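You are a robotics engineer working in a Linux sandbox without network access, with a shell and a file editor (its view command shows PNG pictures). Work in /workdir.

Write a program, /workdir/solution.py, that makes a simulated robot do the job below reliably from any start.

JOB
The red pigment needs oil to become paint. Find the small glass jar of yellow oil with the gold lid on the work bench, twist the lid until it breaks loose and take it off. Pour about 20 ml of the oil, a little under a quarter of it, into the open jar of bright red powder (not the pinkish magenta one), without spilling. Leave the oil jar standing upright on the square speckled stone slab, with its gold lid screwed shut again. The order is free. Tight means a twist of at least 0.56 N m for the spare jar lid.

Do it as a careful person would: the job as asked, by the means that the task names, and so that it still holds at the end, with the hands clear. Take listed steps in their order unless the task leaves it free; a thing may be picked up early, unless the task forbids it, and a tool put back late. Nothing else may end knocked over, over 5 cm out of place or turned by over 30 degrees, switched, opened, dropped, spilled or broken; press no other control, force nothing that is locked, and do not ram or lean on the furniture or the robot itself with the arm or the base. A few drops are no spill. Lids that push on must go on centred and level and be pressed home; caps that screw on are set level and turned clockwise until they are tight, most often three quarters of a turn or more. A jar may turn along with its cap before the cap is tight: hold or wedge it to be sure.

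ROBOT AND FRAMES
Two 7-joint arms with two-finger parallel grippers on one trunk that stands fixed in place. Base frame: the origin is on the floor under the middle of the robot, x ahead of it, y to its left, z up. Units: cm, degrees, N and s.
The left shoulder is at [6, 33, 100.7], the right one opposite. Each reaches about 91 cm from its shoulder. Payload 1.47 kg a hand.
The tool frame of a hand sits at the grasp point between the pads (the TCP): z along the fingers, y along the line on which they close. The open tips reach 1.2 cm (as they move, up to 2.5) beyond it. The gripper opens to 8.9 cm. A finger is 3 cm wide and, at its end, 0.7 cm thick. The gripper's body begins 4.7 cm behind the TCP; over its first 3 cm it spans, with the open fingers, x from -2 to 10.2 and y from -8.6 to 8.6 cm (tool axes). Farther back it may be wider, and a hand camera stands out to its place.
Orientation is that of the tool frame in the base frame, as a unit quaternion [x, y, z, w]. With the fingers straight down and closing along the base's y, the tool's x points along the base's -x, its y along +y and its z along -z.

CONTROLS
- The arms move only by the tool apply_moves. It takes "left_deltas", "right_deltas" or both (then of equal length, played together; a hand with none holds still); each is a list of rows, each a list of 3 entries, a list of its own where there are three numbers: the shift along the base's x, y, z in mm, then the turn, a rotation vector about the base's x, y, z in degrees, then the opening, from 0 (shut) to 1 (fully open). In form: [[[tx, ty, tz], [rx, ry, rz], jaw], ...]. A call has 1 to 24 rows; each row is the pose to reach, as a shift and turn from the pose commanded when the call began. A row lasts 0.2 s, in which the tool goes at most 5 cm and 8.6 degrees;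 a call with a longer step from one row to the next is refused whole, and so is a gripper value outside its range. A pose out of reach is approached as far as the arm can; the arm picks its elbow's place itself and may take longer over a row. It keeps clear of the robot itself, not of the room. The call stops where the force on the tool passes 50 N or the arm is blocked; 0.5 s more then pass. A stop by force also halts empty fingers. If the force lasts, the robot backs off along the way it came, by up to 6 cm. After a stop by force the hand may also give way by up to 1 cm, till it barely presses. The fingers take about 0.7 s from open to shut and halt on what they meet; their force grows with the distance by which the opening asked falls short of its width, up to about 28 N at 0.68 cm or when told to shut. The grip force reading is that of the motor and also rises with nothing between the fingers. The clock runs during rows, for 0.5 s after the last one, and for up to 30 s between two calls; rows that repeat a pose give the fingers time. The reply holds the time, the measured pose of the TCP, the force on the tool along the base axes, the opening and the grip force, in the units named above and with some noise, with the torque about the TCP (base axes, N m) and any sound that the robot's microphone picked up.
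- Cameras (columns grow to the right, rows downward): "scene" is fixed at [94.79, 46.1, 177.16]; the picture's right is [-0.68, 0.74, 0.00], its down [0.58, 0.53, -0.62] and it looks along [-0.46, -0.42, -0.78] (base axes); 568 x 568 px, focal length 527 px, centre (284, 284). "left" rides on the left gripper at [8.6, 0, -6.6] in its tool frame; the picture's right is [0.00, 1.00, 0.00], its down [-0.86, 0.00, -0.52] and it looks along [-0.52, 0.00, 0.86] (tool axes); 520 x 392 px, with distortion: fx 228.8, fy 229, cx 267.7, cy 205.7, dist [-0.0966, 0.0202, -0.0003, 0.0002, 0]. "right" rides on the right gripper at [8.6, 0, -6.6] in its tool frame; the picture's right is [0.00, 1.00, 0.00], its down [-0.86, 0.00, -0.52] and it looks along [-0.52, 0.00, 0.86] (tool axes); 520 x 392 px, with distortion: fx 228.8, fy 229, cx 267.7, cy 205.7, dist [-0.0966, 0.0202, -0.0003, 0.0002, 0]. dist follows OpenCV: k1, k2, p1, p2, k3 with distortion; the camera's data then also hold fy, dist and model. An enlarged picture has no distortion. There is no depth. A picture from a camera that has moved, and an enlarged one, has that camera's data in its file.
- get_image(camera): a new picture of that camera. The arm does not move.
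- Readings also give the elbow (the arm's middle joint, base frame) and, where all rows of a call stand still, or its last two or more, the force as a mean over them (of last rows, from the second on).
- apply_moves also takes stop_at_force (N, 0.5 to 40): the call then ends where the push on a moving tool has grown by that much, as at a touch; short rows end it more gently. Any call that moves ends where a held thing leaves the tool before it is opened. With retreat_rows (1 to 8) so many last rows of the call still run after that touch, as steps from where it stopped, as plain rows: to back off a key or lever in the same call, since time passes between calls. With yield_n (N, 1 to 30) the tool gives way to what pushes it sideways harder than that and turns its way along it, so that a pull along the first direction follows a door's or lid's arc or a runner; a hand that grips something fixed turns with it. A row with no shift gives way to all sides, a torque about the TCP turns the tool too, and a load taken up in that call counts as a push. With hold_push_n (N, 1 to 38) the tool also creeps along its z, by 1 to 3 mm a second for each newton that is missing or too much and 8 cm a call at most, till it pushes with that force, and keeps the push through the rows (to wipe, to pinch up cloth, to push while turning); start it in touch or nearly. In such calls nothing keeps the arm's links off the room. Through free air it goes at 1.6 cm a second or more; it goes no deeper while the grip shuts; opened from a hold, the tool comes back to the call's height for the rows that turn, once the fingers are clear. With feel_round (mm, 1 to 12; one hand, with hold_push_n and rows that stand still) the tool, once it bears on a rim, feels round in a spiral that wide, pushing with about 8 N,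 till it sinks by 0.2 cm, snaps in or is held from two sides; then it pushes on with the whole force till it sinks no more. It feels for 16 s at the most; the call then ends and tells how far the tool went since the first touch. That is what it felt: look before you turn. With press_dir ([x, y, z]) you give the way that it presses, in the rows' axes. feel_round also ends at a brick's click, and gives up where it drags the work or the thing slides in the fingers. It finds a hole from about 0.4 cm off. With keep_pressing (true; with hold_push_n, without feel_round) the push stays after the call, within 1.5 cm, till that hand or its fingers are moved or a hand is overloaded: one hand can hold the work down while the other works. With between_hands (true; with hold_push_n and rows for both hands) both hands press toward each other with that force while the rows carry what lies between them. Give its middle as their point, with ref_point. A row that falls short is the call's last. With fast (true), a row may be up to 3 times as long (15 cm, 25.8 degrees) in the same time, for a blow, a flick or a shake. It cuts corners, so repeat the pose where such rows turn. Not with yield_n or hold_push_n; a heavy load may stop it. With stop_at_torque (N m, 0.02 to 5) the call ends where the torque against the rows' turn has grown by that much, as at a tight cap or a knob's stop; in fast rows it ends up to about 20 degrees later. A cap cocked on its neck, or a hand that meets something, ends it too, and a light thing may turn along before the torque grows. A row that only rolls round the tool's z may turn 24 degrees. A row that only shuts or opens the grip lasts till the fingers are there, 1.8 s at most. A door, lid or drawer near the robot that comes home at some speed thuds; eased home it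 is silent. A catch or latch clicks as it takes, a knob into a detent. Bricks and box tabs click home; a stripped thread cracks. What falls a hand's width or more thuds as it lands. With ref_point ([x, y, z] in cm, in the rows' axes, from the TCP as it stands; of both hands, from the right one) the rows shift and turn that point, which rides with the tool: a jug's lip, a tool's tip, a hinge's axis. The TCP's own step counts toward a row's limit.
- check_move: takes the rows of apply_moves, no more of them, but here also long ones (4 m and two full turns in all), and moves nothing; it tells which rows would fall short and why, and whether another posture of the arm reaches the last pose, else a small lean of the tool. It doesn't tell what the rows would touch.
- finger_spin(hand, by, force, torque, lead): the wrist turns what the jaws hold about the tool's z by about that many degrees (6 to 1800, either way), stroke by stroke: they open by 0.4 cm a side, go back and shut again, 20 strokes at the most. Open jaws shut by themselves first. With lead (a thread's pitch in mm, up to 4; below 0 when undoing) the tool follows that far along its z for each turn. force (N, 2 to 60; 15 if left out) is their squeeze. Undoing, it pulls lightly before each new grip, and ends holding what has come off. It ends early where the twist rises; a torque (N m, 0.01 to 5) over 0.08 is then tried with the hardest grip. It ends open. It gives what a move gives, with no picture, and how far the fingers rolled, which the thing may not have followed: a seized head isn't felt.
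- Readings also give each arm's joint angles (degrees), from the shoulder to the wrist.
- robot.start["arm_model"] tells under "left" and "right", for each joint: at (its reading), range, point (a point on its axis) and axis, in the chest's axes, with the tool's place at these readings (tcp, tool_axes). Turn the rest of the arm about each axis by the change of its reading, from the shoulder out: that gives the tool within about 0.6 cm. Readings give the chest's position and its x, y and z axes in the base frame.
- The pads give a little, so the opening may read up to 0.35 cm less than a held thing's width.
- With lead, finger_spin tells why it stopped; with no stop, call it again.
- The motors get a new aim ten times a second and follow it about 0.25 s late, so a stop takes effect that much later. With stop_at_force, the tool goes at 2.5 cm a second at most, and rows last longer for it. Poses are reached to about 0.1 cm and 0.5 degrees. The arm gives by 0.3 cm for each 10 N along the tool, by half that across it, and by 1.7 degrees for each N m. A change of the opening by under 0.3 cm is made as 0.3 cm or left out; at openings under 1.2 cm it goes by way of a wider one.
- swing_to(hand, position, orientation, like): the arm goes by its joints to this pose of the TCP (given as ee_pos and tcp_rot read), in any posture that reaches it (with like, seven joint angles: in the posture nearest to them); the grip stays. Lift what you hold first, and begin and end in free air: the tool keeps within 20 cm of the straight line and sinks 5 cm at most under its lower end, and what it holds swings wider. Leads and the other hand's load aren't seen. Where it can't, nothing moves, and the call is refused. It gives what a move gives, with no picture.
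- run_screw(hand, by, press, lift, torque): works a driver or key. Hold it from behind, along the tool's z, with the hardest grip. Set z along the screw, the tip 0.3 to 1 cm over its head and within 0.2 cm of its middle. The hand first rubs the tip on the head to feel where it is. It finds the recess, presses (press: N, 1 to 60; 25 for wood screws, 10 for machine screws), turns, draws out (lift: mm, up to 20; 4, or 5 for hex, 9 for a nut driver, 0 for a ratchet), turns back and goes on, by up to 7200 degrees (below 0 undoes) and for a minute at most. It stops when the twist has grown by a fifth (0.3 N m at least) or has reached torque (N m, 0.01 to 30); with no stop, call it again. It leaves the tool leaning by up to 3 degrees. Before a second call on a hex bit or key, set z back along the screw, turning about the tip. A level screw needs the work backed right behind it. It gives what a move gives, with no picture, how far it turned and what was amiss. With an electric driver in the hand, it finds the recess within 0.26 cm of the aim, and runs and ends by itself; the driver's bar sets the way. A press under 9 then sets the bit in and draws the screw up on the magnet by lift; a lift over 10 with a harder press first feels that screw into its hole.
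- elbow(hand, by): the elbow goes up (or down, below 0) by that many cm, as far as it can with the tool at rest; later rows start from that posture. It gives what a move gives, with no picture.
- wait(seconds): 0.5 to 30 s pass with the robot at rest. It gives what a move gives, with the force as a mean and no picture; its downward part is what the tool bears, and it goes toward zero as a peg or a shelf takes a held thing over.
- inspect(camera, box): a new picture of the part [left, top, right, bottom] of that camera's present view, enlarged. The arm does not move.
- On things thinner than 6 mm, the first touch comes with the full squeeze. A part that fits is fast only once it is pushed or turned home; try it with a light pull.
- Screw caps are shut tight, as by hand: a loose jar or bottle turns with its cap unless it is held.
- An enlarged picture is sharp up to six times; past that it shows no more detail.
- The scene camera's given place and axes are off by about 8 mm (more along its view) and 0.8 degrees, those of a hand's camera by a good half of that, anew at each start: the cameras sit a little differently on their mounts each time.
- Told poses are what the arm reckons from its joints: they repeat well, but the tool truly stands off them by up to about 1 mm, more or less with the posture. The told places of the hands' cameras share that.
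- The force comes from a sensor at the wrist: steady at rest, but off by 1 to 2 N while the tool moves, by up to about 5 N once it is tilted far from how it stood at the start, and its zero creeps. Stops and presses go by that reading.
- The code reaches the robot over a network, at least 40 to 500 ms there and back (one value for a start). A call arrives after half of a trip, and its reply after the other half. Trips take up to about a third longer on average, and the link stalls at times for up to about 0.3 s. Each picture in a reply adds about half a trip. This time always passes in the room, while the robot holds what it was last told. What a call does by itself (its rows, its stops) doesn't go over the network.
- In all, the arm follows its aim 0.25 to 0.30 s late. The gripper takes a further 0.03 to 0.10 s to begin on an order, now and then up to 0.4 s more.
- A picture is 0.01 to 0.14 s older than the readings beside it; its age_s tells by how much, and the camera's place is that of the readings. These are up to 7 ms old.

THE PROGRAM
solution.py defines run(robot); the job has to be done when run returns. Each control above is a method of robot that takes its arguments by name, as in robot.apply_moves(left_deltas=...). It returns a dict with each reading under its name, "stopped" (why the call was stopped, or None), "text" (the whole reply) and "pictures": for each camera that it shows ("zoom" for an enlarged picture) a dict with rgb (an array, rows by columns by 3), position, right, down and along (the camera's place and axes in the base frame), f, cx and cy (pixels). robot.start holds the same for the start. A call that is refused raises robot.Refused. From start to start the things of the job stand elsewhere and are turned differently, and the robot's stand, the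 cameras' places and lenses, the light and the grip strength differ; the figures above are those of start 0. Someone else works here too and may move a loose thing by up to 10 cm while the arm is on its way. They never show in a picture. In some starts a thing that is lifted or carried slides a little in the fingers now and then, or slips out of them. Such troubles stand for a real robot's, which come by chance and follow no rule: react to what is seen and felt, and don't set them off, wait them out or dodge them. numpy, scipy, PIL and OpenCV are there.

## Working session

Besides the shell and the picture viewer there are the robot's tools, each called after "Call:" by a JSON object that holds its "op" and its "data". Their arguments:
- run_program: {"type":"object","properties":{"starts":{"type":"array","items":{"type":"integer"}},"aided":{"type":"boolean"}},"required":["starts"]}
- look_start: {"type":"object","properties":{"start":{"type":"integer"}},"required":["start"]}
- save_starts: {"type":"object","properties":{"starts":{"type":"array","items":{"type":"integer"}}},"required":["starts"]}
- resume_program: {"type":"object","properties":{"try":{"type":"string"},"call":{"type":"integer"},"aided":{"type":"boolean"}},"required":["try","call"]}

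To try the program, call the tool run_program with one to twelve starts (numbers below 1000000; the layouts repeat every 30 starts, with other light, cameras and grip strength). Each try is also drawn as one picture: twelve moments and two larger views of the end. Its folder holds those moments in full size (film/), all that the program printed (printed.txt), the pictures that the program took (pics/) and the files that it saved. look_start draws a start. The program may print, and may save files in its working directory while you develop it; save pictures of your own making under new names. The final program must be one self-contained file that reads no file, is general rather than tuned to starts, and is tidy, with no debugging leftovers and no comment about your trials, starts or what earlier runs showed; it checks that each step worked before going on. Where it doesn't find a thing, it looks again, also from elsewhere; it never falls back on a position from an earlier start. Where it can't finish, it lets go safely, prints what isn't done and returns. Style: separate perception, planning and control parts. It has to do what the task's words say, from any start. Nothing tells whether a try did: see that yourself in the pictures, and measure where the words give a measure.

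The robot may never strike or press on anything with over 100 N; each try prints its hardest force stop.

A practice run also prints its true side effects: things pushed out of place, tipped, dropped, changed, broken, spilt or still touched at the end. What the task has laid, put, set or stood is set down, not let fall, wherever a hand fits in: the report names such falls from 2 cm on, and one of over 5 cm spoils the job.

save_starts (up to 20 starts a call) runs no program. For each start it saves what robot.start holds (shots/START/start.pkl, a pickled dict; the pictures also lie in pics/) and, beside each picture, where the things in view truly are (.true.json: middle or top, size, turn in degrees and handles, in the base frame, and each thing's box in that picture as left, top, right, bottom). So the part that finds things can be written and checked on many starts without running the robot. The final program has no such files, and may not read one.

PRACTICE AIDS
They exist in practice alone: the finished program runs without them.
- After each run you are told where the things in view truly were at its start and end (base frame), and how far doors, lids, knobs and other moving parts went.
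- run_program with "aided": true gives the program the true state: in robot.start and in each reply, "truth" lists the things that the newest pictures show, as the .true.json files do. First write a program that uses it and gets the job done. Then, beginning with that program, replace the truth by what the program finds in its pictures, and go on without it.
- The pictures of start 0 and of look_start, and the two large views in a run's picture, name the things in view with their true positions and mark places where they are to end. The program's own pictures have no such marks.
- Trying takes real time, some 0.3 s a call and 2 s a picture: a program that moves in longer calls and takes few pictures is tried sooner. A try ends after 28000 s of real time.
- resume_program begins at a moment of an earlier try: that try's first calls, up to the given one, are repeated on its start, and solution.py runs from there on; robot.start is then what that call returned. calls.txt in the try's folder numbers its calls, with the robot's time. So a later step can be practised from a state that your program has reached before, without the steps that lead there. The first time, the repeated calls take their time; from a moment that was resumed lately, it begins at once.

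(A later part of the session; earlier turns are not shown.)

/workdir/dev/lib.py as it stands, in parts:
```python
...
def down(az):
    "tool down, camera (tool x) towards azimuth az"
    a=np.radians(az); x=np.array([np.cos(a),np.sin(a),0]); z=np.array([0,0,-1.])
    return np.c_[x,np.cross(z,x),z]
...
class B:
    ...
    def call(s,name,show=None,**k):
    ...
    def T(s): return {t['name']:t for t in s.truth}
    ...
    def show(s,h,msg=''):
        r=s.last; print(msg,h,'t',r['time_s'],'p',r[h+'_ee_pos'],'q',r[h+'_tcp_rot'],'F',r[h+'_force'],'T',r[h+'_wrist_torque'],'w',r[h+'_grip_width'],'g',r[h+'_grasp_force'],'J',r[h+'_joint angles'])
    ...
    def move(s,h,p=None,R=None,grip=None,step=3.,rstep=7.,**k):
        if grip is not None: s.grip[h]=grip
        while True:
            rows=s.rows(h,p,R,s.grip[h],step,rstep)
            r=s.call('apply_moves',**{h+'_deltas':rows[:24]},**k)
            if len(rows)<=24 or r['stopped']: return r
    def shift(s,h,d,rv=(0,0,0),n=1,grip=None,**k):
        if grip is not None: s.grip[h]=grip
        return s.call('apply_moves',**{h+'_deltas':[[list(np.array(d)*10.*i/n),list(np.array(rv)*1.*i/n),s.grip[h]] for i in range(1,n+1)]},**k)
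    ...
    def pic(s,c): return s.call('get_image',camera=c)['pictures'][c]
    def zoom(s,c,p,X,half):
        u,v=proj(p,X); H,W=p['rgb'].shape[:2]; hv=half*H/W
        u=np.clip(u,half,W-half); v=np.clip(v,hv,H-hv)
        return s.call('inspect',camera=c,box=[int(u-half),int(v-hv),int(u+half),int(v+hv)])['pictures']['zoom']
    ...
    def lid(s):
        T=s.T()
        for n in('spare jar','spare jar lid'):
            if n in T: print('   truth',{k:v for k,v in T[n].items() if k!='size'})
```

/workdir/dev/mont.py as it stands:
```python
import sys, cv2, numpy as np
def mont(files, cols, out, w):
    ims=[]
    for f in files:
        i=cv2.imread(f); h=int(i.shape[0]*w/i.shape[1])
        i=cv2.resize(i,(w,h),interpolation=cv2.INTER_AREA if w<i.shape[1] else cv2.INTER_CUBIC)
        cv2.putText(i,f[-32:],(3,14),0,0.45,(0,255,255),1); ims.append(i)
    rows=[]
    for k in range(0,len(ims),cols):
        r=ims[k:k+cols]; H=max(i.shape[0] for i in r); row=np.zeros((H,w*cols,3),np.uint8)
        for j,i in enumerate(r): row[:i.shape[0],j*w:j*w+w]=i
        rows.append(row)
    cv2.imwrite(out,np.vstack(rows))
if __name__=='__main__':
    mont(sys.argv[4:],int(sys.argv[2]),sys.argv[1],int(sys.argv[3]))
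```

View /workdir/dev/m0.png

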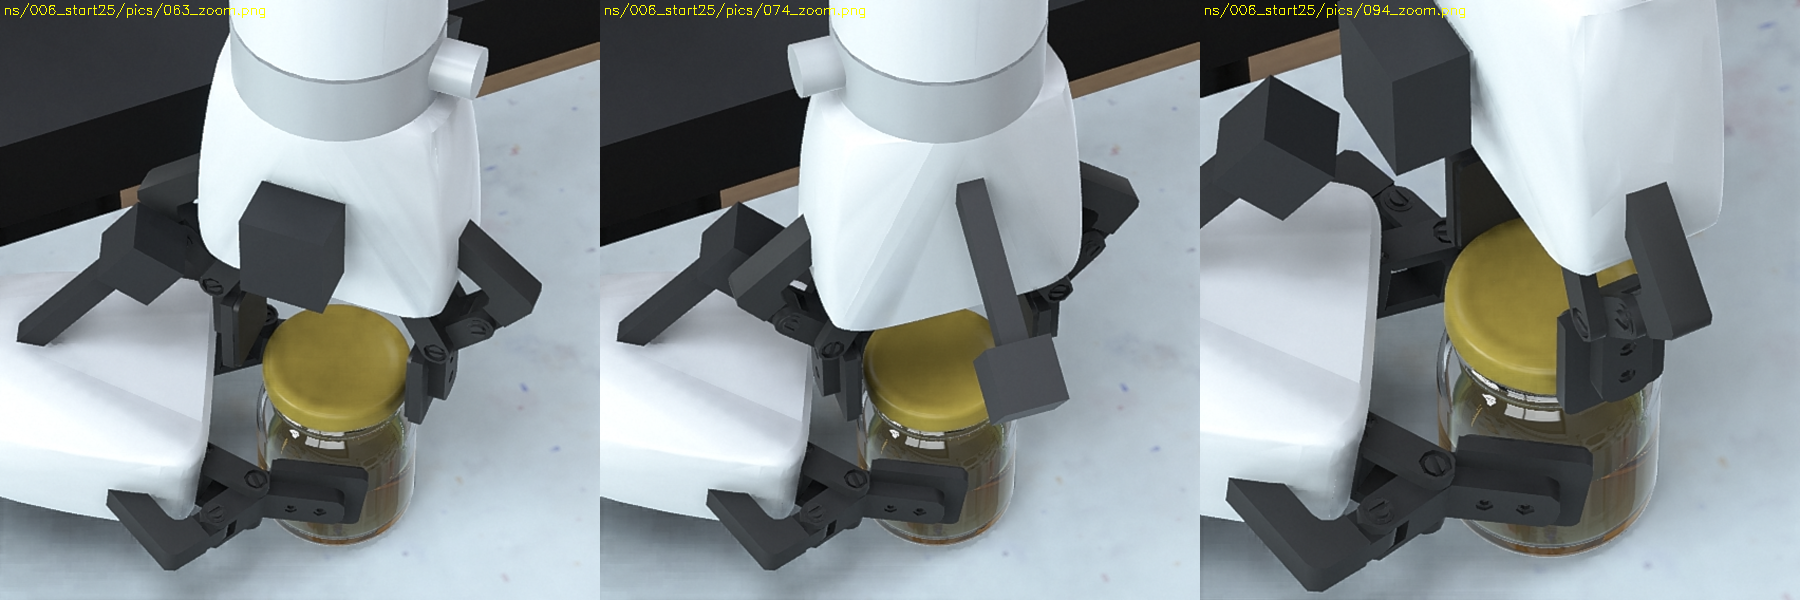

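```bash
cd /workdir; tail -3 runs/006_start25/calls.txt; cat > solution.py <<'E'
import sys; sys.path.insert(0,'/workdir/dev')
from lib import *
def run(robot):
    b=B(robot); b.grip['left']=0.8; sc=b.pic('scene')
    J=np.array([53.3,1.2,90.3])
    b.shift('left',[0,0,0],grip=0.8)
    b.move('left',[53.25,1.2,96.1],down(65-50))
    b.shift('left',[0,0,0],grip=0)
    def log(r,m): 
        t=b.T().get('spare jar lid',{})
        print(m,r['left_ee_pos'],r['left_force'],r['left_wrist_torque'],r['right_force'],r['right_wrist_torque'],t.get('centre'),t.get('yaw'),t.get('tilt'))
    for k in range(10):
        r=b.shift('left',[0,0,0.04],[0,0,10],n=2); log(r,k)
        r=b.shift('left',[0,0,0.6],n=6,stop_at_force=4); log(r,'  pull')
        if not r['stopped']: break
        b.shift('left',[0,0,-0.1])
    b.zoom('scene',sc,J+[0,0,4],50); b.lid()
    b.shift('left',[0,0,4],n=4); b.show('left')
    b.zoom('scene',sc,J+[0,0,6],50); b.lid(); pr=b.pic('right'); b.pic('left')
    b.shift('left',[0,8,10],n=6); b.pic('left'); pr=b.pic('right')
    b.zoom('right',pr,J+[0,0,3],130)
    b.zoom('scene',sc,J+[0,0,1],47); b.lid()
E
```

```text
77 78.5 s apply_moves
78 79.8 s apply_moves
79 80.1 s inspect
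```

Call:
{"op": "resume_program", "data": {"try": "006_start25", "call": 78, "aided": true}}

```text
start 25: the program ran to its end; ended at 112 s after 25 calls; force stops 0; side effects: spare jar is still touched; spare jar/cap is still touched; picture: runs/007_start25/film.png
truly, at the start (base frame, cm): spare jar middle [53.3, 1.2, 90.3], turned -10.0 degrees; red pigment jar middle [73.2, -28.3, 91.7], turned -90.0 degrees; granite grinding slab middle [74.2, 23.6, 87.0], turned 97.0 degrees; spare jar lid middle [53.3, 1.2, 94.3], turned -10.0 degrees
truly, at the end (base frame, cm): spare jar middle [53.3, 1.2, 90.6], turned -10.0 degrees; red pigment jar middle [73.2, -28.3, 91.7], turned -90.0 degrees; granite grinding slab middle [74.2, 23.6, 87.0], turned 97.0 degrees; spare jar lid middle [53.3, 9.1, 109.5], turned 84.0 degrees; pigment spoon middle [70.0, 7.5, 86.7], turned 5.0 degrees; navy jar lid middle [73.4, -6.9, 86.5], turned -90.0 degrees; red-stained jar lid middle [69.7, -18.8, 86.5], turned 90.0 degrees; violet-stained jar lid middle [77.1, -13.2, 86.5], turned 90.0 degrees; blue-stained jar lid middle [80.5, -7.6, 86.5], turned 90.0 degrees; violet pigment jar middle [77.0, -20.8, 91.7], turned -90.0 degrees; blue pigment jar middle [84.2, -12.8, 90.3], turned -90.0 degrees; typed paper slip middle [83.0, -19.1, 86.0], its own corners [[83.4, -17.4, 86.0], [82.1, -20.5, 86.0], [82.6, -20.7, 86.0], [83.9, -17.6, 86.0]], 100% lying open; weighing dish middle [50.0, 39.0, 87.5], turned -90.0 degrees; right hot plate heat dial middle [89.9, 12.5, 90.3], turned to 210.0 degrees (shut 210.0, open 0.0); porcelain muller middle [63.5, 41.0, 91.1], turned -90.0 degrees; magenta-stained jar lid middle [87.0, -19.9, 86.5], turned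 90.0 degrees
truly, parts that move: right hot plate heat dial turns from 210 (shut) to 0 (open) degrees: 210 at the start, 210 to 210 on the way, 210 at the end
0.01, 0.1, -0.02] [0.7, -1.3, 0.0] [0.04, -0.03, -0.07] [53.3, 1.1, 94.6] 54.0 0
1 [53.21, 1.11, 96.02] [-1.5, 2.6, 0.4] [0.06, 0.07, -0.06] [1.4, -2.5, 0.0] [0.06, 0.03, 0.02] [53.3, 1.1, 94.6] 64.0 0
  STOP apply_moves stopped in row 6 (left hand): the force on the tool changed by as much as was asked; the commanded pose now lies on the row's line, as far along as the tool got
   apply_moves ["stopped in row 6 (left hand): the force on the tool changed by as much as was asked; the commanded pose now lies on the row's line, as far along as the tool got"]
  pull [53.19, 1.14, 96.2] [-0.8, 1.6, -1.0] [0.1, 0.04, 0.0] [0.3, -1.7, -0.9] [-0.04, 0.01, -0.05] [53.3, 1.1, 94.8] 64.0 0
2 [53.2, 1.16, 96.25] [-0.7, 1.6, 1.3] [0.13, 0.13, -0.05] [0.9, -1.4, -3.2] [-0.06, -0.06, 0.05] [53.3, 1.2, 94.8] 74.0 0
  STOP apply_moves stopped in row 6 (left hand): the force on the tool changed by as much as was asked; the commanded pose now lies on the row's line, as far along as the tool got
   apply_moves ["stopped in row 6 (left hand): the force on the tool changed by as much as was asked; the commanded pose now lies on the row's line, as far along as the tool got"]
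  pull [53.19, 1.12, 96.37] [-0.1, 0.8, -1.3] [0.06, 0.08, -0.01] [0.0, -1.0, -0.8] [0.01, -0.08, 0.0] [53.3, 1.1, 94.9] 74.0 0
3 [53.2, 1.08, 96.35] [0.1, 0.6, 1.2] [-0.03, 0.03, 0.0] [-0.3, -0.4, -3.1] [-0.05, -0.01, -0.01] [53.3, 1.1, 94.9] 84.0 0
  pull [53.22, 1.1, 96.88] [0.2, 0.0, 0.2] [0.01, 0.03, -0.01] [-0.1, -0.1, -2.3] [-0.05, -0.01, 0.01] [53.2, 1.1, 95.5] 84.0 0
   truth {'name': 'spare jar', 'centre': [53.3, 1.2, 90.6], 'yaw': -10.0, 'tilt': 0, 'foot_top_z': [86.3, 94.9]}
   truth {'name': 'spare jar lid', 'centre': [53.3, 1.1, 95.5], 'yaw': 84.0, 'tilt': 0, 'foot_top_z': [94.9, 96.0]}
 left t 106.3 p [53.21, 1.13, 100.88] q [0.887, 0.463, -0.001, 0.0] F [0.1, -0.4, 0.1] T [0.06, 0.03, -0.01] w 6.13 g 27.9 J [29.1, 18.6, 5.9, 86.2, -1.8, 75.4, 90.3]
   truth {'name': 'spare jar', 'centre': [53.3, 1.2, 90.6], 'yaw': -10.0, 'tilt': 0, 'foot_top_z': [86.3, 94.9]}
   truth {'name': 'spare jar lid', 'centre': [53.3, 1.2, 99.5], 'yaw': 84.0, 'tilt': 0, 'foot_top_z': [99.0, 100.0]}
   get_image ['taken']
   get_image ['taken']
   get_image ['taken']
   get_image ['taken']
   truth {'name': 'spare jar', 'centre': [53.3, 1.2, 90.6], 'yaw': -10.0, 'tilt': 0, 'foot_top_z': [86.3, 94.9]}
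   truth {'name': 'spare jar lid', 'centre': [53.3, 9.1, 109.5], 'yaw': 84.0, 'tilt': 0, 'foot_top_z': [109.0, 110.0]}
```

```bash
cd /workdir; python3 dev/mont.py dev/m0.png 3 600 $(ls runs/007_start25/pics/*.png | tail -7);  tail -12 runs/007_start25/calls.txt
```

```text
92 102.0 s apply_moves
93 104.1 s apply_moves
94 104.4 s inspect
95 106.3 s apply_moves
96 106.6 s inspect
97 107.1 s get_image
98 107.6 s get_image
99 109.9 s apply_moves
100 110.2 s get_image
101 110.7 s get_image
102 111.2 s inspect
103 111.7 s inspect
```

View /workdir/dev/m0.png

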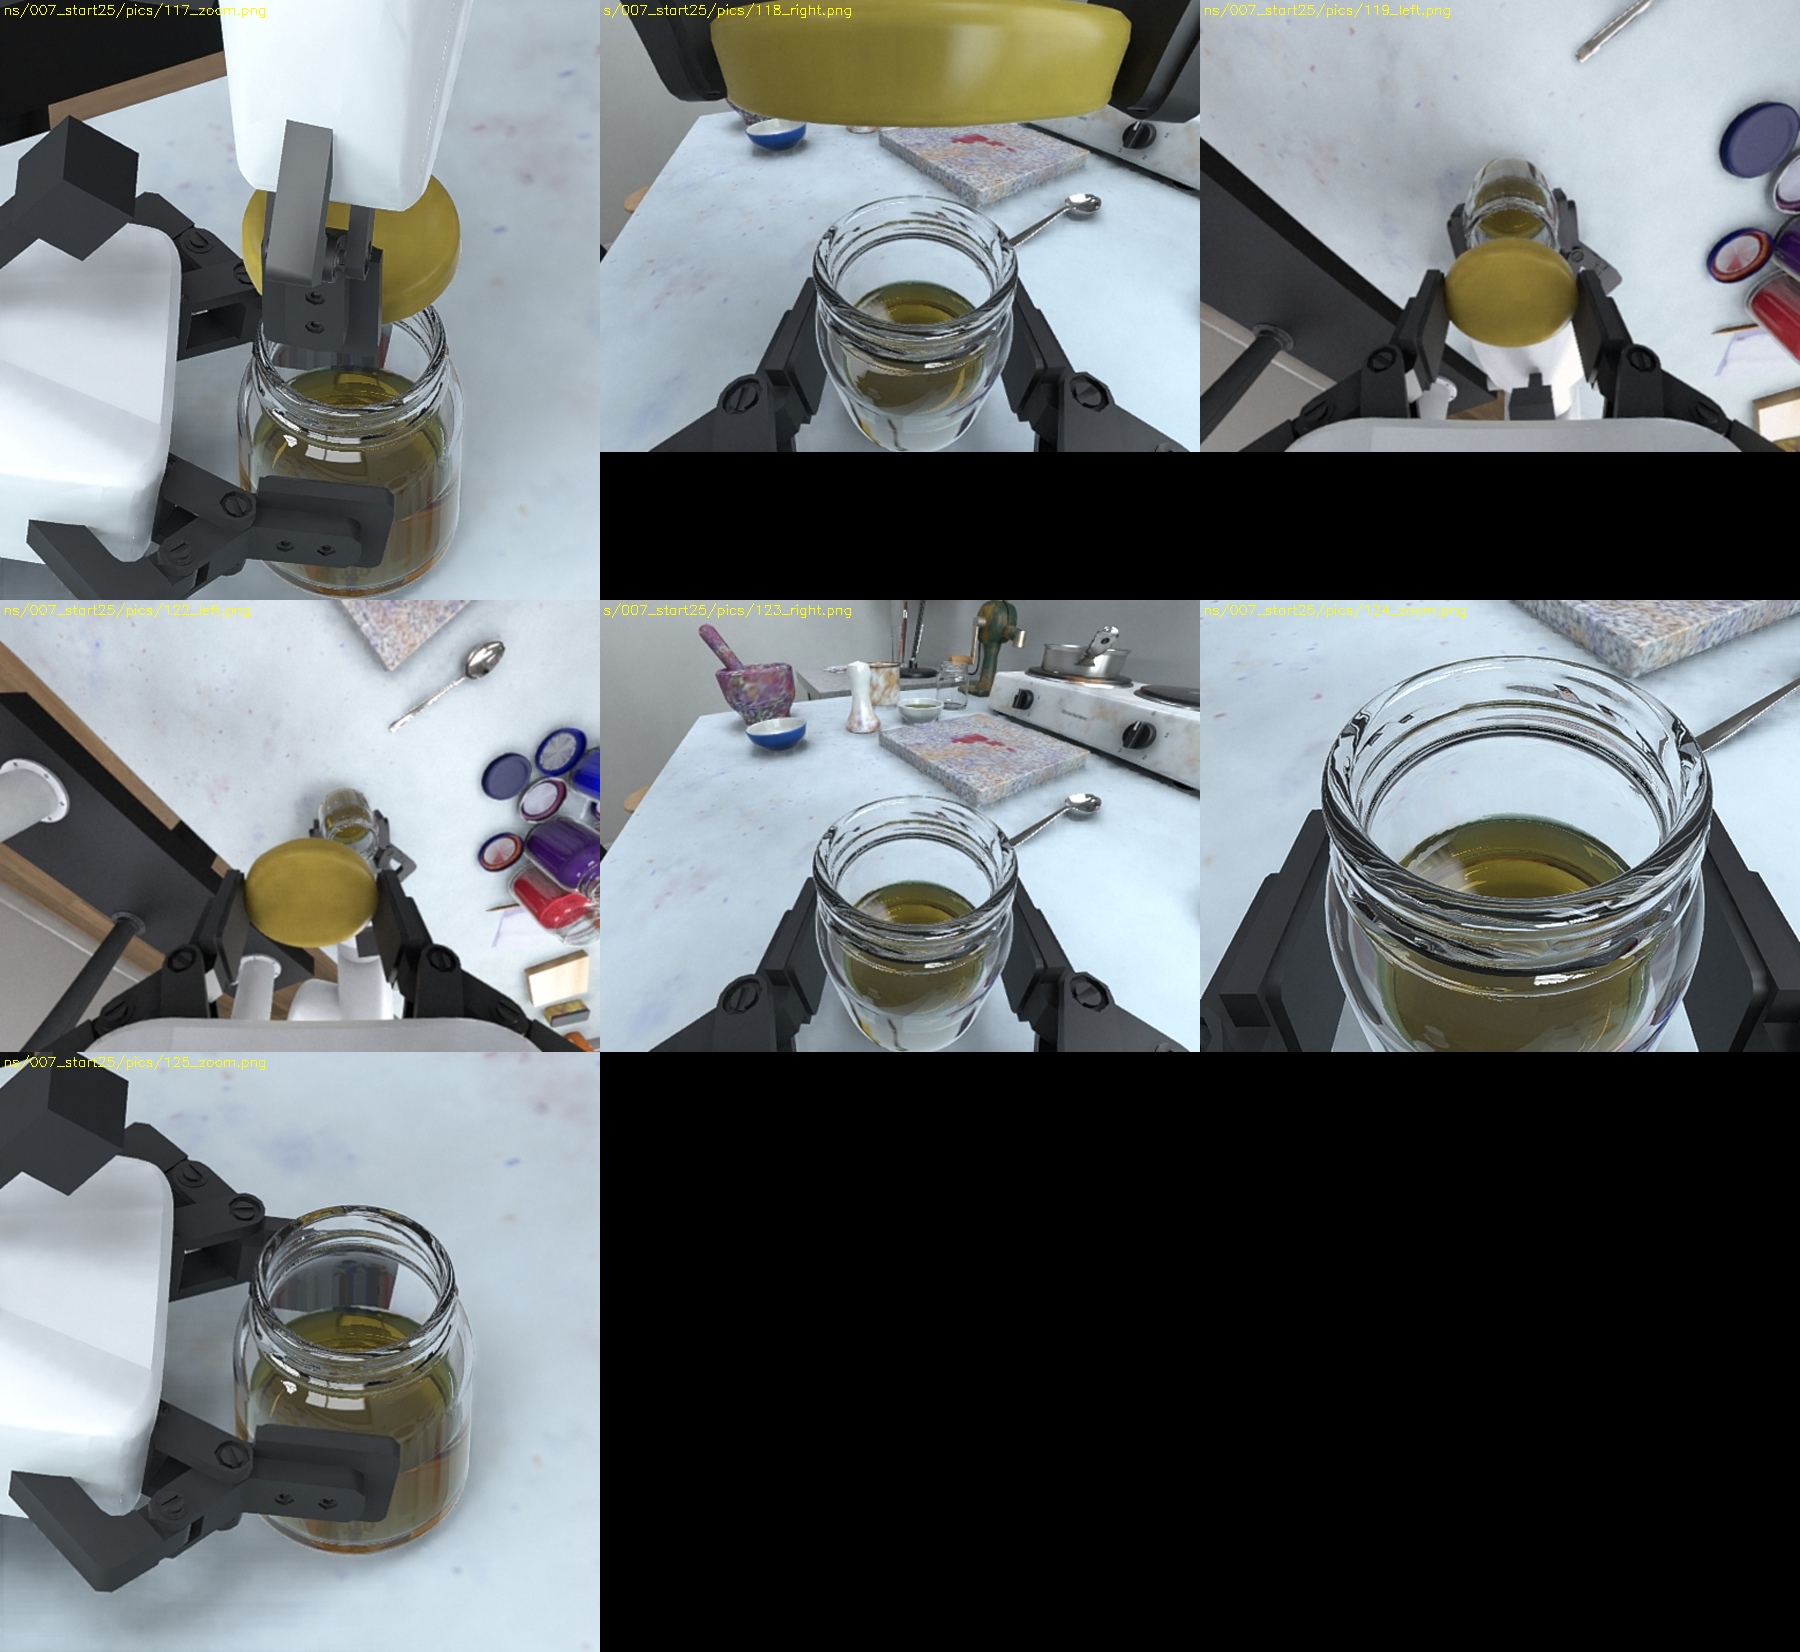

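```bash
cd /workdir; cat >> dev/lib.py <<'E'
def rot(axis,deg): return Rot.from_rotvec(np.array(axis)/np.linalg.norm(axis)*np.radians(deg)).as_matrix()
def hd(az): return np.array([np.cos(np.radians(az)),np.sin(np.radians(az)),0.])
def path(b,h,poses,**k):
    for i in range(0,len(poses),24):
        p0,R0=b.pose(h)
        r=b.call('apply_moves',**{h+'_deltas':[[list((p-p0)*10),list(Rot.from_matrix(R@R0.T).as_rotvec(degrees=True)),b.grip[h]] for p,R in poses[i:i+24]]},**k)
    return r
E
cat > solution.py <<'E'
import sys; sys.path.insert(0,'/workdir/dev')
from lib import *
def run(robot):
    b=B(robot); sc=b.pic('scene'); b.show('right')
    p0,R0=b.pose('right'); T=b.T(); J=np.array(T['spare jar']['centre']); red=np.array([73.2,-28.3,97.5])
    az=65; d=hd(az); u=hd(az-90)
    lip=R0.T@(J+[0,0,4.3]+u*2.6-p0); cen=R0.T@(J-p0); print(lip,cen)
    def pose(t):
        R=rot(d,t)@R0
        L=red-u*0.5+[0,0,3.0+max(0,(68-t))*0.12]
        return L-R@lip,R
    b.move('right',p0+[0,0,15]); b.move('right',*pose(0)); b.show('right')
    def level():
        pr=b.pic('right') if not hasattr(b,'pr') else b.pr; b.pr=pr
        b.call('inspect',camera='right',box=[150,150,390,331])
    level()
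    for t in (50,56,60,64,68,72,76,80,85,90,95,100):
        ts=np.r_[np.linspace(0,t-8,14)[1:],np.linspace(t-8,t,9)[1:]]
        path(b,'right',[pose(a) for a in ts]); b.show('right','tilt %d'%t)
        b.pic('right'); b.zoom('scene',sc,red+[0,0,2],60)
        b.call('wait',seconds=4)
        b.pic('right'); b.lid()
        path(b,'right',[pose(a) for a in np.linspace(t,0,20)[1:]]); b.call('wait',seconds=1)
        level(); b.show('right','up')
E
```

```text
(no output)
```

Call:
{"op": "resume_program", "data": {"try": "007_start25", "call": 99, "aided": true}}

```text
start 25: the program ran to its end; ended at 338 s after 101 calls; force stops 0; side effects: spare jar is still touched; spare jar/cap is still touched; picture: runs/008_start25/film.png
truly, at the start (base frame, cm): spare jar middle [53.3, 1.2, 90.3], turned -10.0 degrees; red pigment jar middle [73.2, -28.3, 91.7], turned -90.0 degrees; granite grinding slab middle [74.2, 23.6, 87.0], turned 97.0 degrees; spare jar lid middle [53.3, 1.2, 94.3], turned -10.0 degrees
truly, at the end (base frame, cm): spare jar middle [70.2, -27.5, 103.4], turned -12.0 degrees; red pigment jar middle [73.8, -28.6, 91.7], turned -90.0 degrees; granite grinding slab middle [74.2, 23.6, 87.0], turned 97.0 degrees; spare jar lid middle [53.2, 9.1, 109.5], turned 83.0 degrees; violet pigment jar middle [77.0, -20.8, 91.7], turned -90.0 degrees; ochre pigment jar middle [80.1, -33.2, 91.8], turned -92.0 degrees; pencil middle [72.1, -34.2, 86.3], turned 157.0 degrees; magenta pigment jar middle [83.5, -26.6, 91.7], turned -90.0 degrees; red-stained jar lid middle [69.7, -18.8, 86.5], turned 90.0 degrees; lilac tissue middle [69.9, -40.3, 86.0], its own corners [[67.7, -32.6, 86.0], [62.6, -43.5, 86.0], [72.1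, -47.9, 86.0], [77.2, -37.1, 86.0]], 100% lying open; wax lump middle [90.3, -34.2, 95.9], turned -90.0 degrees; white tissue middle [69.7, -42.4, 86.1], its own corners [[66.8, -35.0, 86.1], [62.7, -46.2, 86.0], [72.5, -49.8, 86.0], [76.6, -38.6, 86.2]], 100% lying open; typed paper slip middle [83.0, -19.1, 86.0], its own corners [[83.4, -17.4, 86.0], [82.1, -20.5, 86.0], [82.6, -20.7, 86.0], [83.9, -17.6, 86.0]], 100% lying open; violet-stained jar lid middle [77.1, -13.2, 86.5], turned 90.0 degrees; blue pigment jar middle [84.2, -12.8, 90.3], turned -90.0 degrees; tin of yellow wax middle [91.1, -34.2, 91.8], turned -90.0 degrees
truly, parts that move: right hot plate heat dial turns from 210 (shut) to 0 (open) degrees: 210 at the start, 210 to 210 on the way, 210 at the end
0.4, 0.1, -1.7] T [-0.07, -0.04, -0.04] w 6.52 g 27.0 J [-3.6, 33.8, -18.5, 95.1, 96.2, 97.2, -42.4]
   get_image ['taken']
   get_image ['taken']
   truth {'name': 'spare jar', 'centre': [67.8, -26.1, 102.7], 'yaw': 39.0, 'tilt': 85, 'foot_top_z': [98.3, 107.1]}
   truth {'name': 'spare jar lid', 'centre': [53.2, 9.1, 109.5], 'yaw': 83.0, 'tilt': 0, 'foot_top_z': [109.0, 110.0]}
up right t 282.3 p [70.14, -27.73, 104.69] q [0.636, 0.406, 0.554, -0.352] F [-0.6, 0.1, -1.5] T [-0.07, -0.02, -0.06] w 6.52 g 27.0 J [0.1, 26.9, -20.0, 98.2, 94.6, 84.6, -123.1]
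tilt 90 right t 287.8 p [68.91, -27.17, 103.12] q [0.7, -0.103, 0.104, -0.699] F [-0.3, 0.0, -1.8] T [-0.05, -0.05, -0.03] w 6.52 g 26.1 J [-5.7, 34.3, -16.0, 93.9, 95.8, 97.0, -37.0]
   get_image ['taken']
   get_image ['taken']
   truth {'name': 'spare jar', 'centre': [67.7, -26.3, 103.1], 'yaw': 55.0, 'tilt': 90, 'foot_top_z': [99.1, 107.1]}
   truth {'name': 'spare jar lid', 'centre': [53.2, 9.1, 109.5], 'yaw': 83.0, 'tilt': 0, 'foot_top_z': [109.0, 110.0]}
up right t 300.7 p [70.05, -27.79, 104.7] q [0.634, 0.406, 0.554, -0.355] F [0.0, -0.3, -1.5] T [-0.06, -0.01, 0.02] w 6.52 g 26.8 J [1.7, 27.4, -22.3, 98.1, 95.4, 86.0, -122.9]
tilt 95 right t 306.4 p [69.11, -27.17, 103.48] q [-0.691, 0.13, -0.075, 0.707] F [-0.4, 0.1, -1.1] T [-0.1, -0.03, -0.05] w 6.52 g 26.6 J [-4.3, 34.9, -17.9, 93.3, 97.2, 98.4, -32.0]
   get_image ['taken']
   get_image ['taken']
   truth {'name': 'spare jar', 'centre': [67.9, -26.4, 103.5], 'yaw': 76.0, 'tilt': 95, 'foot_top_z': [99.2, 107.8]}
   truth {'name': 'spare jar lid', 'centre': [53.2, 9.1, 109.5], 'yaw': 83.0, 'tilt': 0, 'foot_top_z': [109.0, 110.0]}
up right t 319.2 p [70.09, -27.71, 104.74] q [0.637, 0.406, 0.552, -0.353] F [-0.6, -0.2, -1.2] T [-0.09, -0.02, -0.04] w 6.52 g 26.4 J [2.0, 27.1, -22.4, 98.3, 95.2, 85.4, -122.6]
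tilt 100 right t 324.8 p [69.27, -27.38, 103.71] q [-0.681, 0.162, -0.05, 0.712] F [-0.5, 0.0, -1.3] T [-0.09, -0.03, -0.04] w 6.52 g 26.2 J [-4.7, 34.8, -17.6, 93.4, 97.7, 98.2, -27.1]
   get_image ['taken']
   get_image ['taken']
   truth {'name': 'spare jar', 'centre': [68.1, -26.6, 103.9], 'yaw': 94.0, 'tilt': 99, 'foot_top_z': [99.4, 108.5]}
   truth {'name': 'spare jar lid', 'centre': [53.2, 9.1, 109.5], 'yaw': 83.0, 'tilt': 0, 'foot_top_z': [109.0, 110.0]}
up right t 337.6 p [70.1, -27.74, 104.71] q [0.638, 0.404, 0.552, -0.354] F [-0.3, -0.4, -1.4] T [-0.05, -0.02, 0.0] w 6.52 g 26.4 J [1.8, 27.1, -22.2, 98.3, 95.3, 85.5, -122.5]
```

```bash
cd /workdir; grep -v "get_image\|spare jar lid" runs/008_start25/printed.txt | cut -c1-230 | head -30; ls runs/008_start25/pics/*.png | tail -52 | tr '\n' ' '; F=($(ls runs/008_start25/pics/*.png | tail -48)); A=(); B=(); C=(); for i in $(seq 0 11); do A+=(${F[$((i*4+1))]}); B+=(${F[$((i*4+2))]}); C+=(${F[$((i*4+3))]}); done; python3 dev/mont.py dev/m0.png 4 450 ${A[@]}; python3 dev/mont.py dev/m1.png 4 450 ${B[@]}; python3 dev/mont.py dev/m2.png 4 450 ${C[@]}
```

```text
 right t 109.9 p [53.01, 0.45, 90.98] q [0.636, 0.406, 0.554, -0.352] F [-0.1, 0.0, -2.3] T [-0.05, -0.02, 0.0] w 6.55 g 27.9 J [25.6, 16.4, -4.4, 134.2, 129.3, 62.6, -156.6]
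[3.99 2.55 0.25] [-0.27 -0.05  0.85]
 right t 115.6 p [70.11, -27.71, 104.72] q [0.636, 0.406, 0.553, -0.353] F [-0.3, 0.3, -2.5] T [-0.03, -0.04, -0.04] w 6.52 g 26.8 J [0.1, 26.9, -20.0, 98.2, 94.6, 84.7, -122.9]
tilt 50 right t 121.6 p [68.27, -26.92, 102.16] q [0.726, 0.133, 0.335, -0.585] F [0.3, 0.2, -2.1] T [-0.09, -0.02, 0.05] w 6.52 g 27.3 J [-1.5, 30.4, -19.4, 98.5, 94.1, 91.9, -77.4]
   truth {'name': 'spare jar', 'centre': [68.1, -26.0, 101.7], 'yaw': -6.0, 'tilt': 50, 'foot_top_z': [95.8, 107.6]}
up right t 134.5 p [70.07, -27.77, 104.72] q [0.638, 0.404, 0.552, -0.353] F [-0.2, 0.3, -2.4] T [-0.05, -0.01, -0.01] w 6.52 g 26.9 J [0.1, 26.6, -19.9, 98.5, 94.5, 84.4, -122.6]
tilt 56 right t 140.0 p [68.13, -26.82, 101.83] q [0.725, 0.1, 0.302, -0.611] F [-0.3, 0.0, -2.2] T [-0.07, -0.04, -0.02] w 6.52 g 27.0 J [-2.2, 31.5, -19.0, 98.1, 94.5, 93.5, -72.1]
   truth {'name': 'spare jar', 'centre': [67.9, -25.9, 101.5], 'yaw': -2.0, 'tilt': 56, 'foot_top_z': [95.6, 107.3]}
up right t 153.1 p [70.17, -27.74, 104.7] q [0.637, 0.405, 0.554, -0.35] F [-0.1, 0.3, -2.1] T [-0.09, -0.01, -0.02] w 6.52 g 27.2 J [0.1, 26.6, -19.8, 98.5, 94.6, 84.1, -123.0]
tilt 60 right t 158.7 p [68.11, -26.84, 101.73] q [0.728, 0.075, 0.275, -0.623] F [-0.4, -0.1, -1.9] T [-0.12, -0.03, -0.02] w 6.52 g 26.6 J [-2.6, 31.9, -18.6, 97.5, 94.0, 93.9, -67.6]
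   truth {'name': 'spare jar', 'centre': [67.8, -25.9, 101.4], 'yaw': 0.0, 'tilt': 60, 'foot_top_z': [95.7, 107.1]}
up right t 171.5 p [70.13, -27.72, 104.74] q [0.636, 0.407, 0.552, -0.354] F [-0.2, 0.1, -2.2] T [-0.07, -0.01, 0.0] w 6.52 g 27.2 J [1.6, 27.3, -22.0, 97.9, 95.0, 85.5, -122.6]
tilt 64 right t 177.1 p [68.2, -26.83, 101.69] q [0.727, 0.052, 0.258, -0.634] F [0.0, -0.1, 1.6] T [-0.11, -0.11, 0.03] w 6.52 g 26.9 J [-3.2, 32.1, -17.9, 97.4, 94.4, 93.9, -64.5]
   truth {'name': 'spare jar', 'centre': [67.9, -25.9, 101.4], 'yaw': 2.0, 'tilt': 63, 'foot_top_z': [95.8, 107.0]}
up right t 189.9 p [70.05, -27.77, 104.63] q [0.637, 0.405, 0.552, -0.354] F [0.0, -0.1, -2.0] T [-0.09, -0.01, 0.02] w 6.52 g 27.0 J [1.0, 27.0, -21.2, 98.4, 94.9, 85.2, -122.7]
tilt 68 right t 195.5 p [68.32, -26.88, 101.35] q [0.725, 0.026, 0.235, -0.647] F [-0.4, -0.1, -2.3] T [-0.07, -0.05, -0.03] w 6.52 g 26.5 J [-2.5, 33.2, -19.1, 97.0, 95.2, 95.1, -60.5]
   truth {'name': 'spare jar', 'centre': [67.6, -25.9, 100.9], 'yaw': 5.0, 'tilt': 68, 'foot_top_z': [95.5, 106.4]}
up right t 208.3 p [70.1, -27.71, 104.77] q [0.637, 0.406, 0.552, -0.354] F [-0.6, -0.3, -2.3] T [-0.04, -0.04, -0.04] w 6.52 g 27.1 J [0.3, 26.8, -20.3, 98.2, 94.4, 84.8, -122.5]
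tilt 72 right t 213.9 p [68.3, -26.95, 101.74] q [0.723, 0.005, 0.211, -0.657] F [-0.6, -0.1, -1.8] T [-0.11, -0.04, -0.04] w 6.52 g 26.7 J [-3.5, 33.3, -18.1, 96.2, 94.8, 95.6, -56.4]
   truth {'name': 'spare jar', 'centre': [67.6, -25.9, 101.4], 'yaw': 9.0, 'tilt': 72, 'foot_top_z': [96.1, 106.6]}
up right t 226.7 p [70.12, -27.68, 104.67] q [0.636, 0.405, 0.554, -0.353] F [-0.1, -0.1, -1.8] T [-0.09, 0.0, 0.01] w 6.52 g 26.4 J [1.4, 27.1, -21.7, 98.3, 95.3, 85.3, -122.9]
tilt 76 right t 232.3 p [68.35, -27.03, 102.03] q [0.718, -0.017, 0.188, -0.67] F [-0.7, 0.1, -2.0] T [-0.08, -0.05, -0.08] w 6.52 g 26.8 J [-4.7, 33.5, -16.8, 95.8, 94.7, 95.9, -52.3]
   truth {'name': 'spare jar', 'centre': [67.6, -26.0, 101.7], 'yaw': 16.0, 'tilt': 76, 'foot_top_z': [96.7, 106.8]}
up right t 245.1 p [70.11, -27.68, 104.83] q [0.638, 0.405, 0.55, -0.355] F [-0.1, 0.2, -1.7] T [-0.09, 0.0, -0.01] w 6.52 g 26.6 J [0.5, 26.9, -20.5, 98.0, 94.5, 84.9, -122.2]
tilt 80 right t 250.7 p [68.56, -27.09, 102.31] q [0.717, -0.041, 0.168, -0.675] F [-0.3, -0.2, -1.7] T [-0.1, -0.03, -0.02] w 6.52 g 27.3 J [-4.0, 33.6, -17.8, 95.4, 95.3, 96.2, -48.3]
   truth {'name': 'spare jar', 'centre': [67.8, -26.0, 102.1], 'yaw': 22.0, 'tilt': 79, 'foot_top_z': [97.3, 106.9]}
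up right t 263.8 p [70.11, -27.69, 104.68] q [0.634, 0.406, 0.553, -0.356] F [0.0, -0.2, -1.6] T [-0.09, -0.01, 0.04] w 6.52 g 26.8 J [1.2, 27.4, -21.6, 98.0, 95.2, 85.8, -122.9]
tilt 85 right t 269.4 p [68.59, -27.11, 102.76] q [0.709, -0.076, 0.135, -0.688] F [-0.4, 0.1, -1.7] T [-0.07, -0.04, -0.04] w 6.52 g 27.0 J [-3.6, 33.8, -18.5, 95.1, 96.2, 97.2, -42.4]
   truth {'name': 'spare jar', 'centre': [67.8, -26.1, 102.7], 'yaw': 39.0, 'tilt': 85, 'foot_top_z': [98.3, 107.1]}
up right t 282.3 p [70.14, -27.73, 104.69] q [0.636, 0.406, 0.554, -0.352] F [-0.6, 0.1, -1.5] T [-0.07, -0.02, -0.06] w 6.52 g 27.0 J [0.1, 26.9, -20.0, 98.2, 94.6, 84.6, -123.1]
runs/008_start25/pics/124_scene.png runs/008_start25/pics/127_right.png runs/008_start25/pics/128_zoom.png runs/008_start25/pics/131_right.png runs/008_start25/pics/132_zoom.png runs/008_start25/pics/135_right.png runs/008_start25/pics/139_zoom.png runs/008_start25/pics/141_right.png runs/008_start25/pics/142_zoom.png runs/008_start25/pics/145_right.png runs/008_start25/pics/148_zoom.png runs/008_start25/pics/151_right.png runs/008_start25/pics/152_zoom.png runs/008_start25/pics/154_right.png runs/008_start25/pics/158_zoom.png runs/008_start25/pics/160_right.png runs/008_start25/pics/161_zoom.png runs/008_start25/pics/164_right.png runs/008_start25/pics/167_zoom.png runs/008_start25/pics/170_right.png runs/008_start25/pics/171_zoom.png runs/008_start25/pics/173_right.png runs/008_start25/pics/177_zoom.png runs/008_start25/pics/179_right.png runs/008_start25/pics/180_zoom.png runs/008_start25/pics/183_right.png runs/008_start25/pics/186_zoom.png runs/008_start25/pics/189_right.png runs/008_start25/pics/190_zoom.png runs/008_start25/pics/192_right.png runs/008_start25/pics/196_zoom.png runs/008_start25/pics/198_right.png runs/008_start25/pics/199_zoom.png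 runs/008_start25/pics/201_right.png runs/008_start25/pics/205_zoom.png runs/008_start25/pics/207_right.png runs/008_start25/pics/208_zoom.png runs/008_start25/pics/210_right.png runs/008_start25/pics/214_zoom.png runs/008_start25/pics/216_right.png runs/008_start25/pics/217_zoom.png runs/008_start25/pics/219_right.png runs/008_start25/pics/223_zoom.png runs/008_start25/pics/225_right.png runs/008_start25/pics/226_zoom.png runs/008_start25/pics/228_right.png runs/008_start25/pics/232_zoom.png runs/008_start25/pics/234_right.png runs/008_start25/pics/235_zoom.png runs/008_start25/pics/237_right.png runs/008_start25/pics/241_zoom.png 
```

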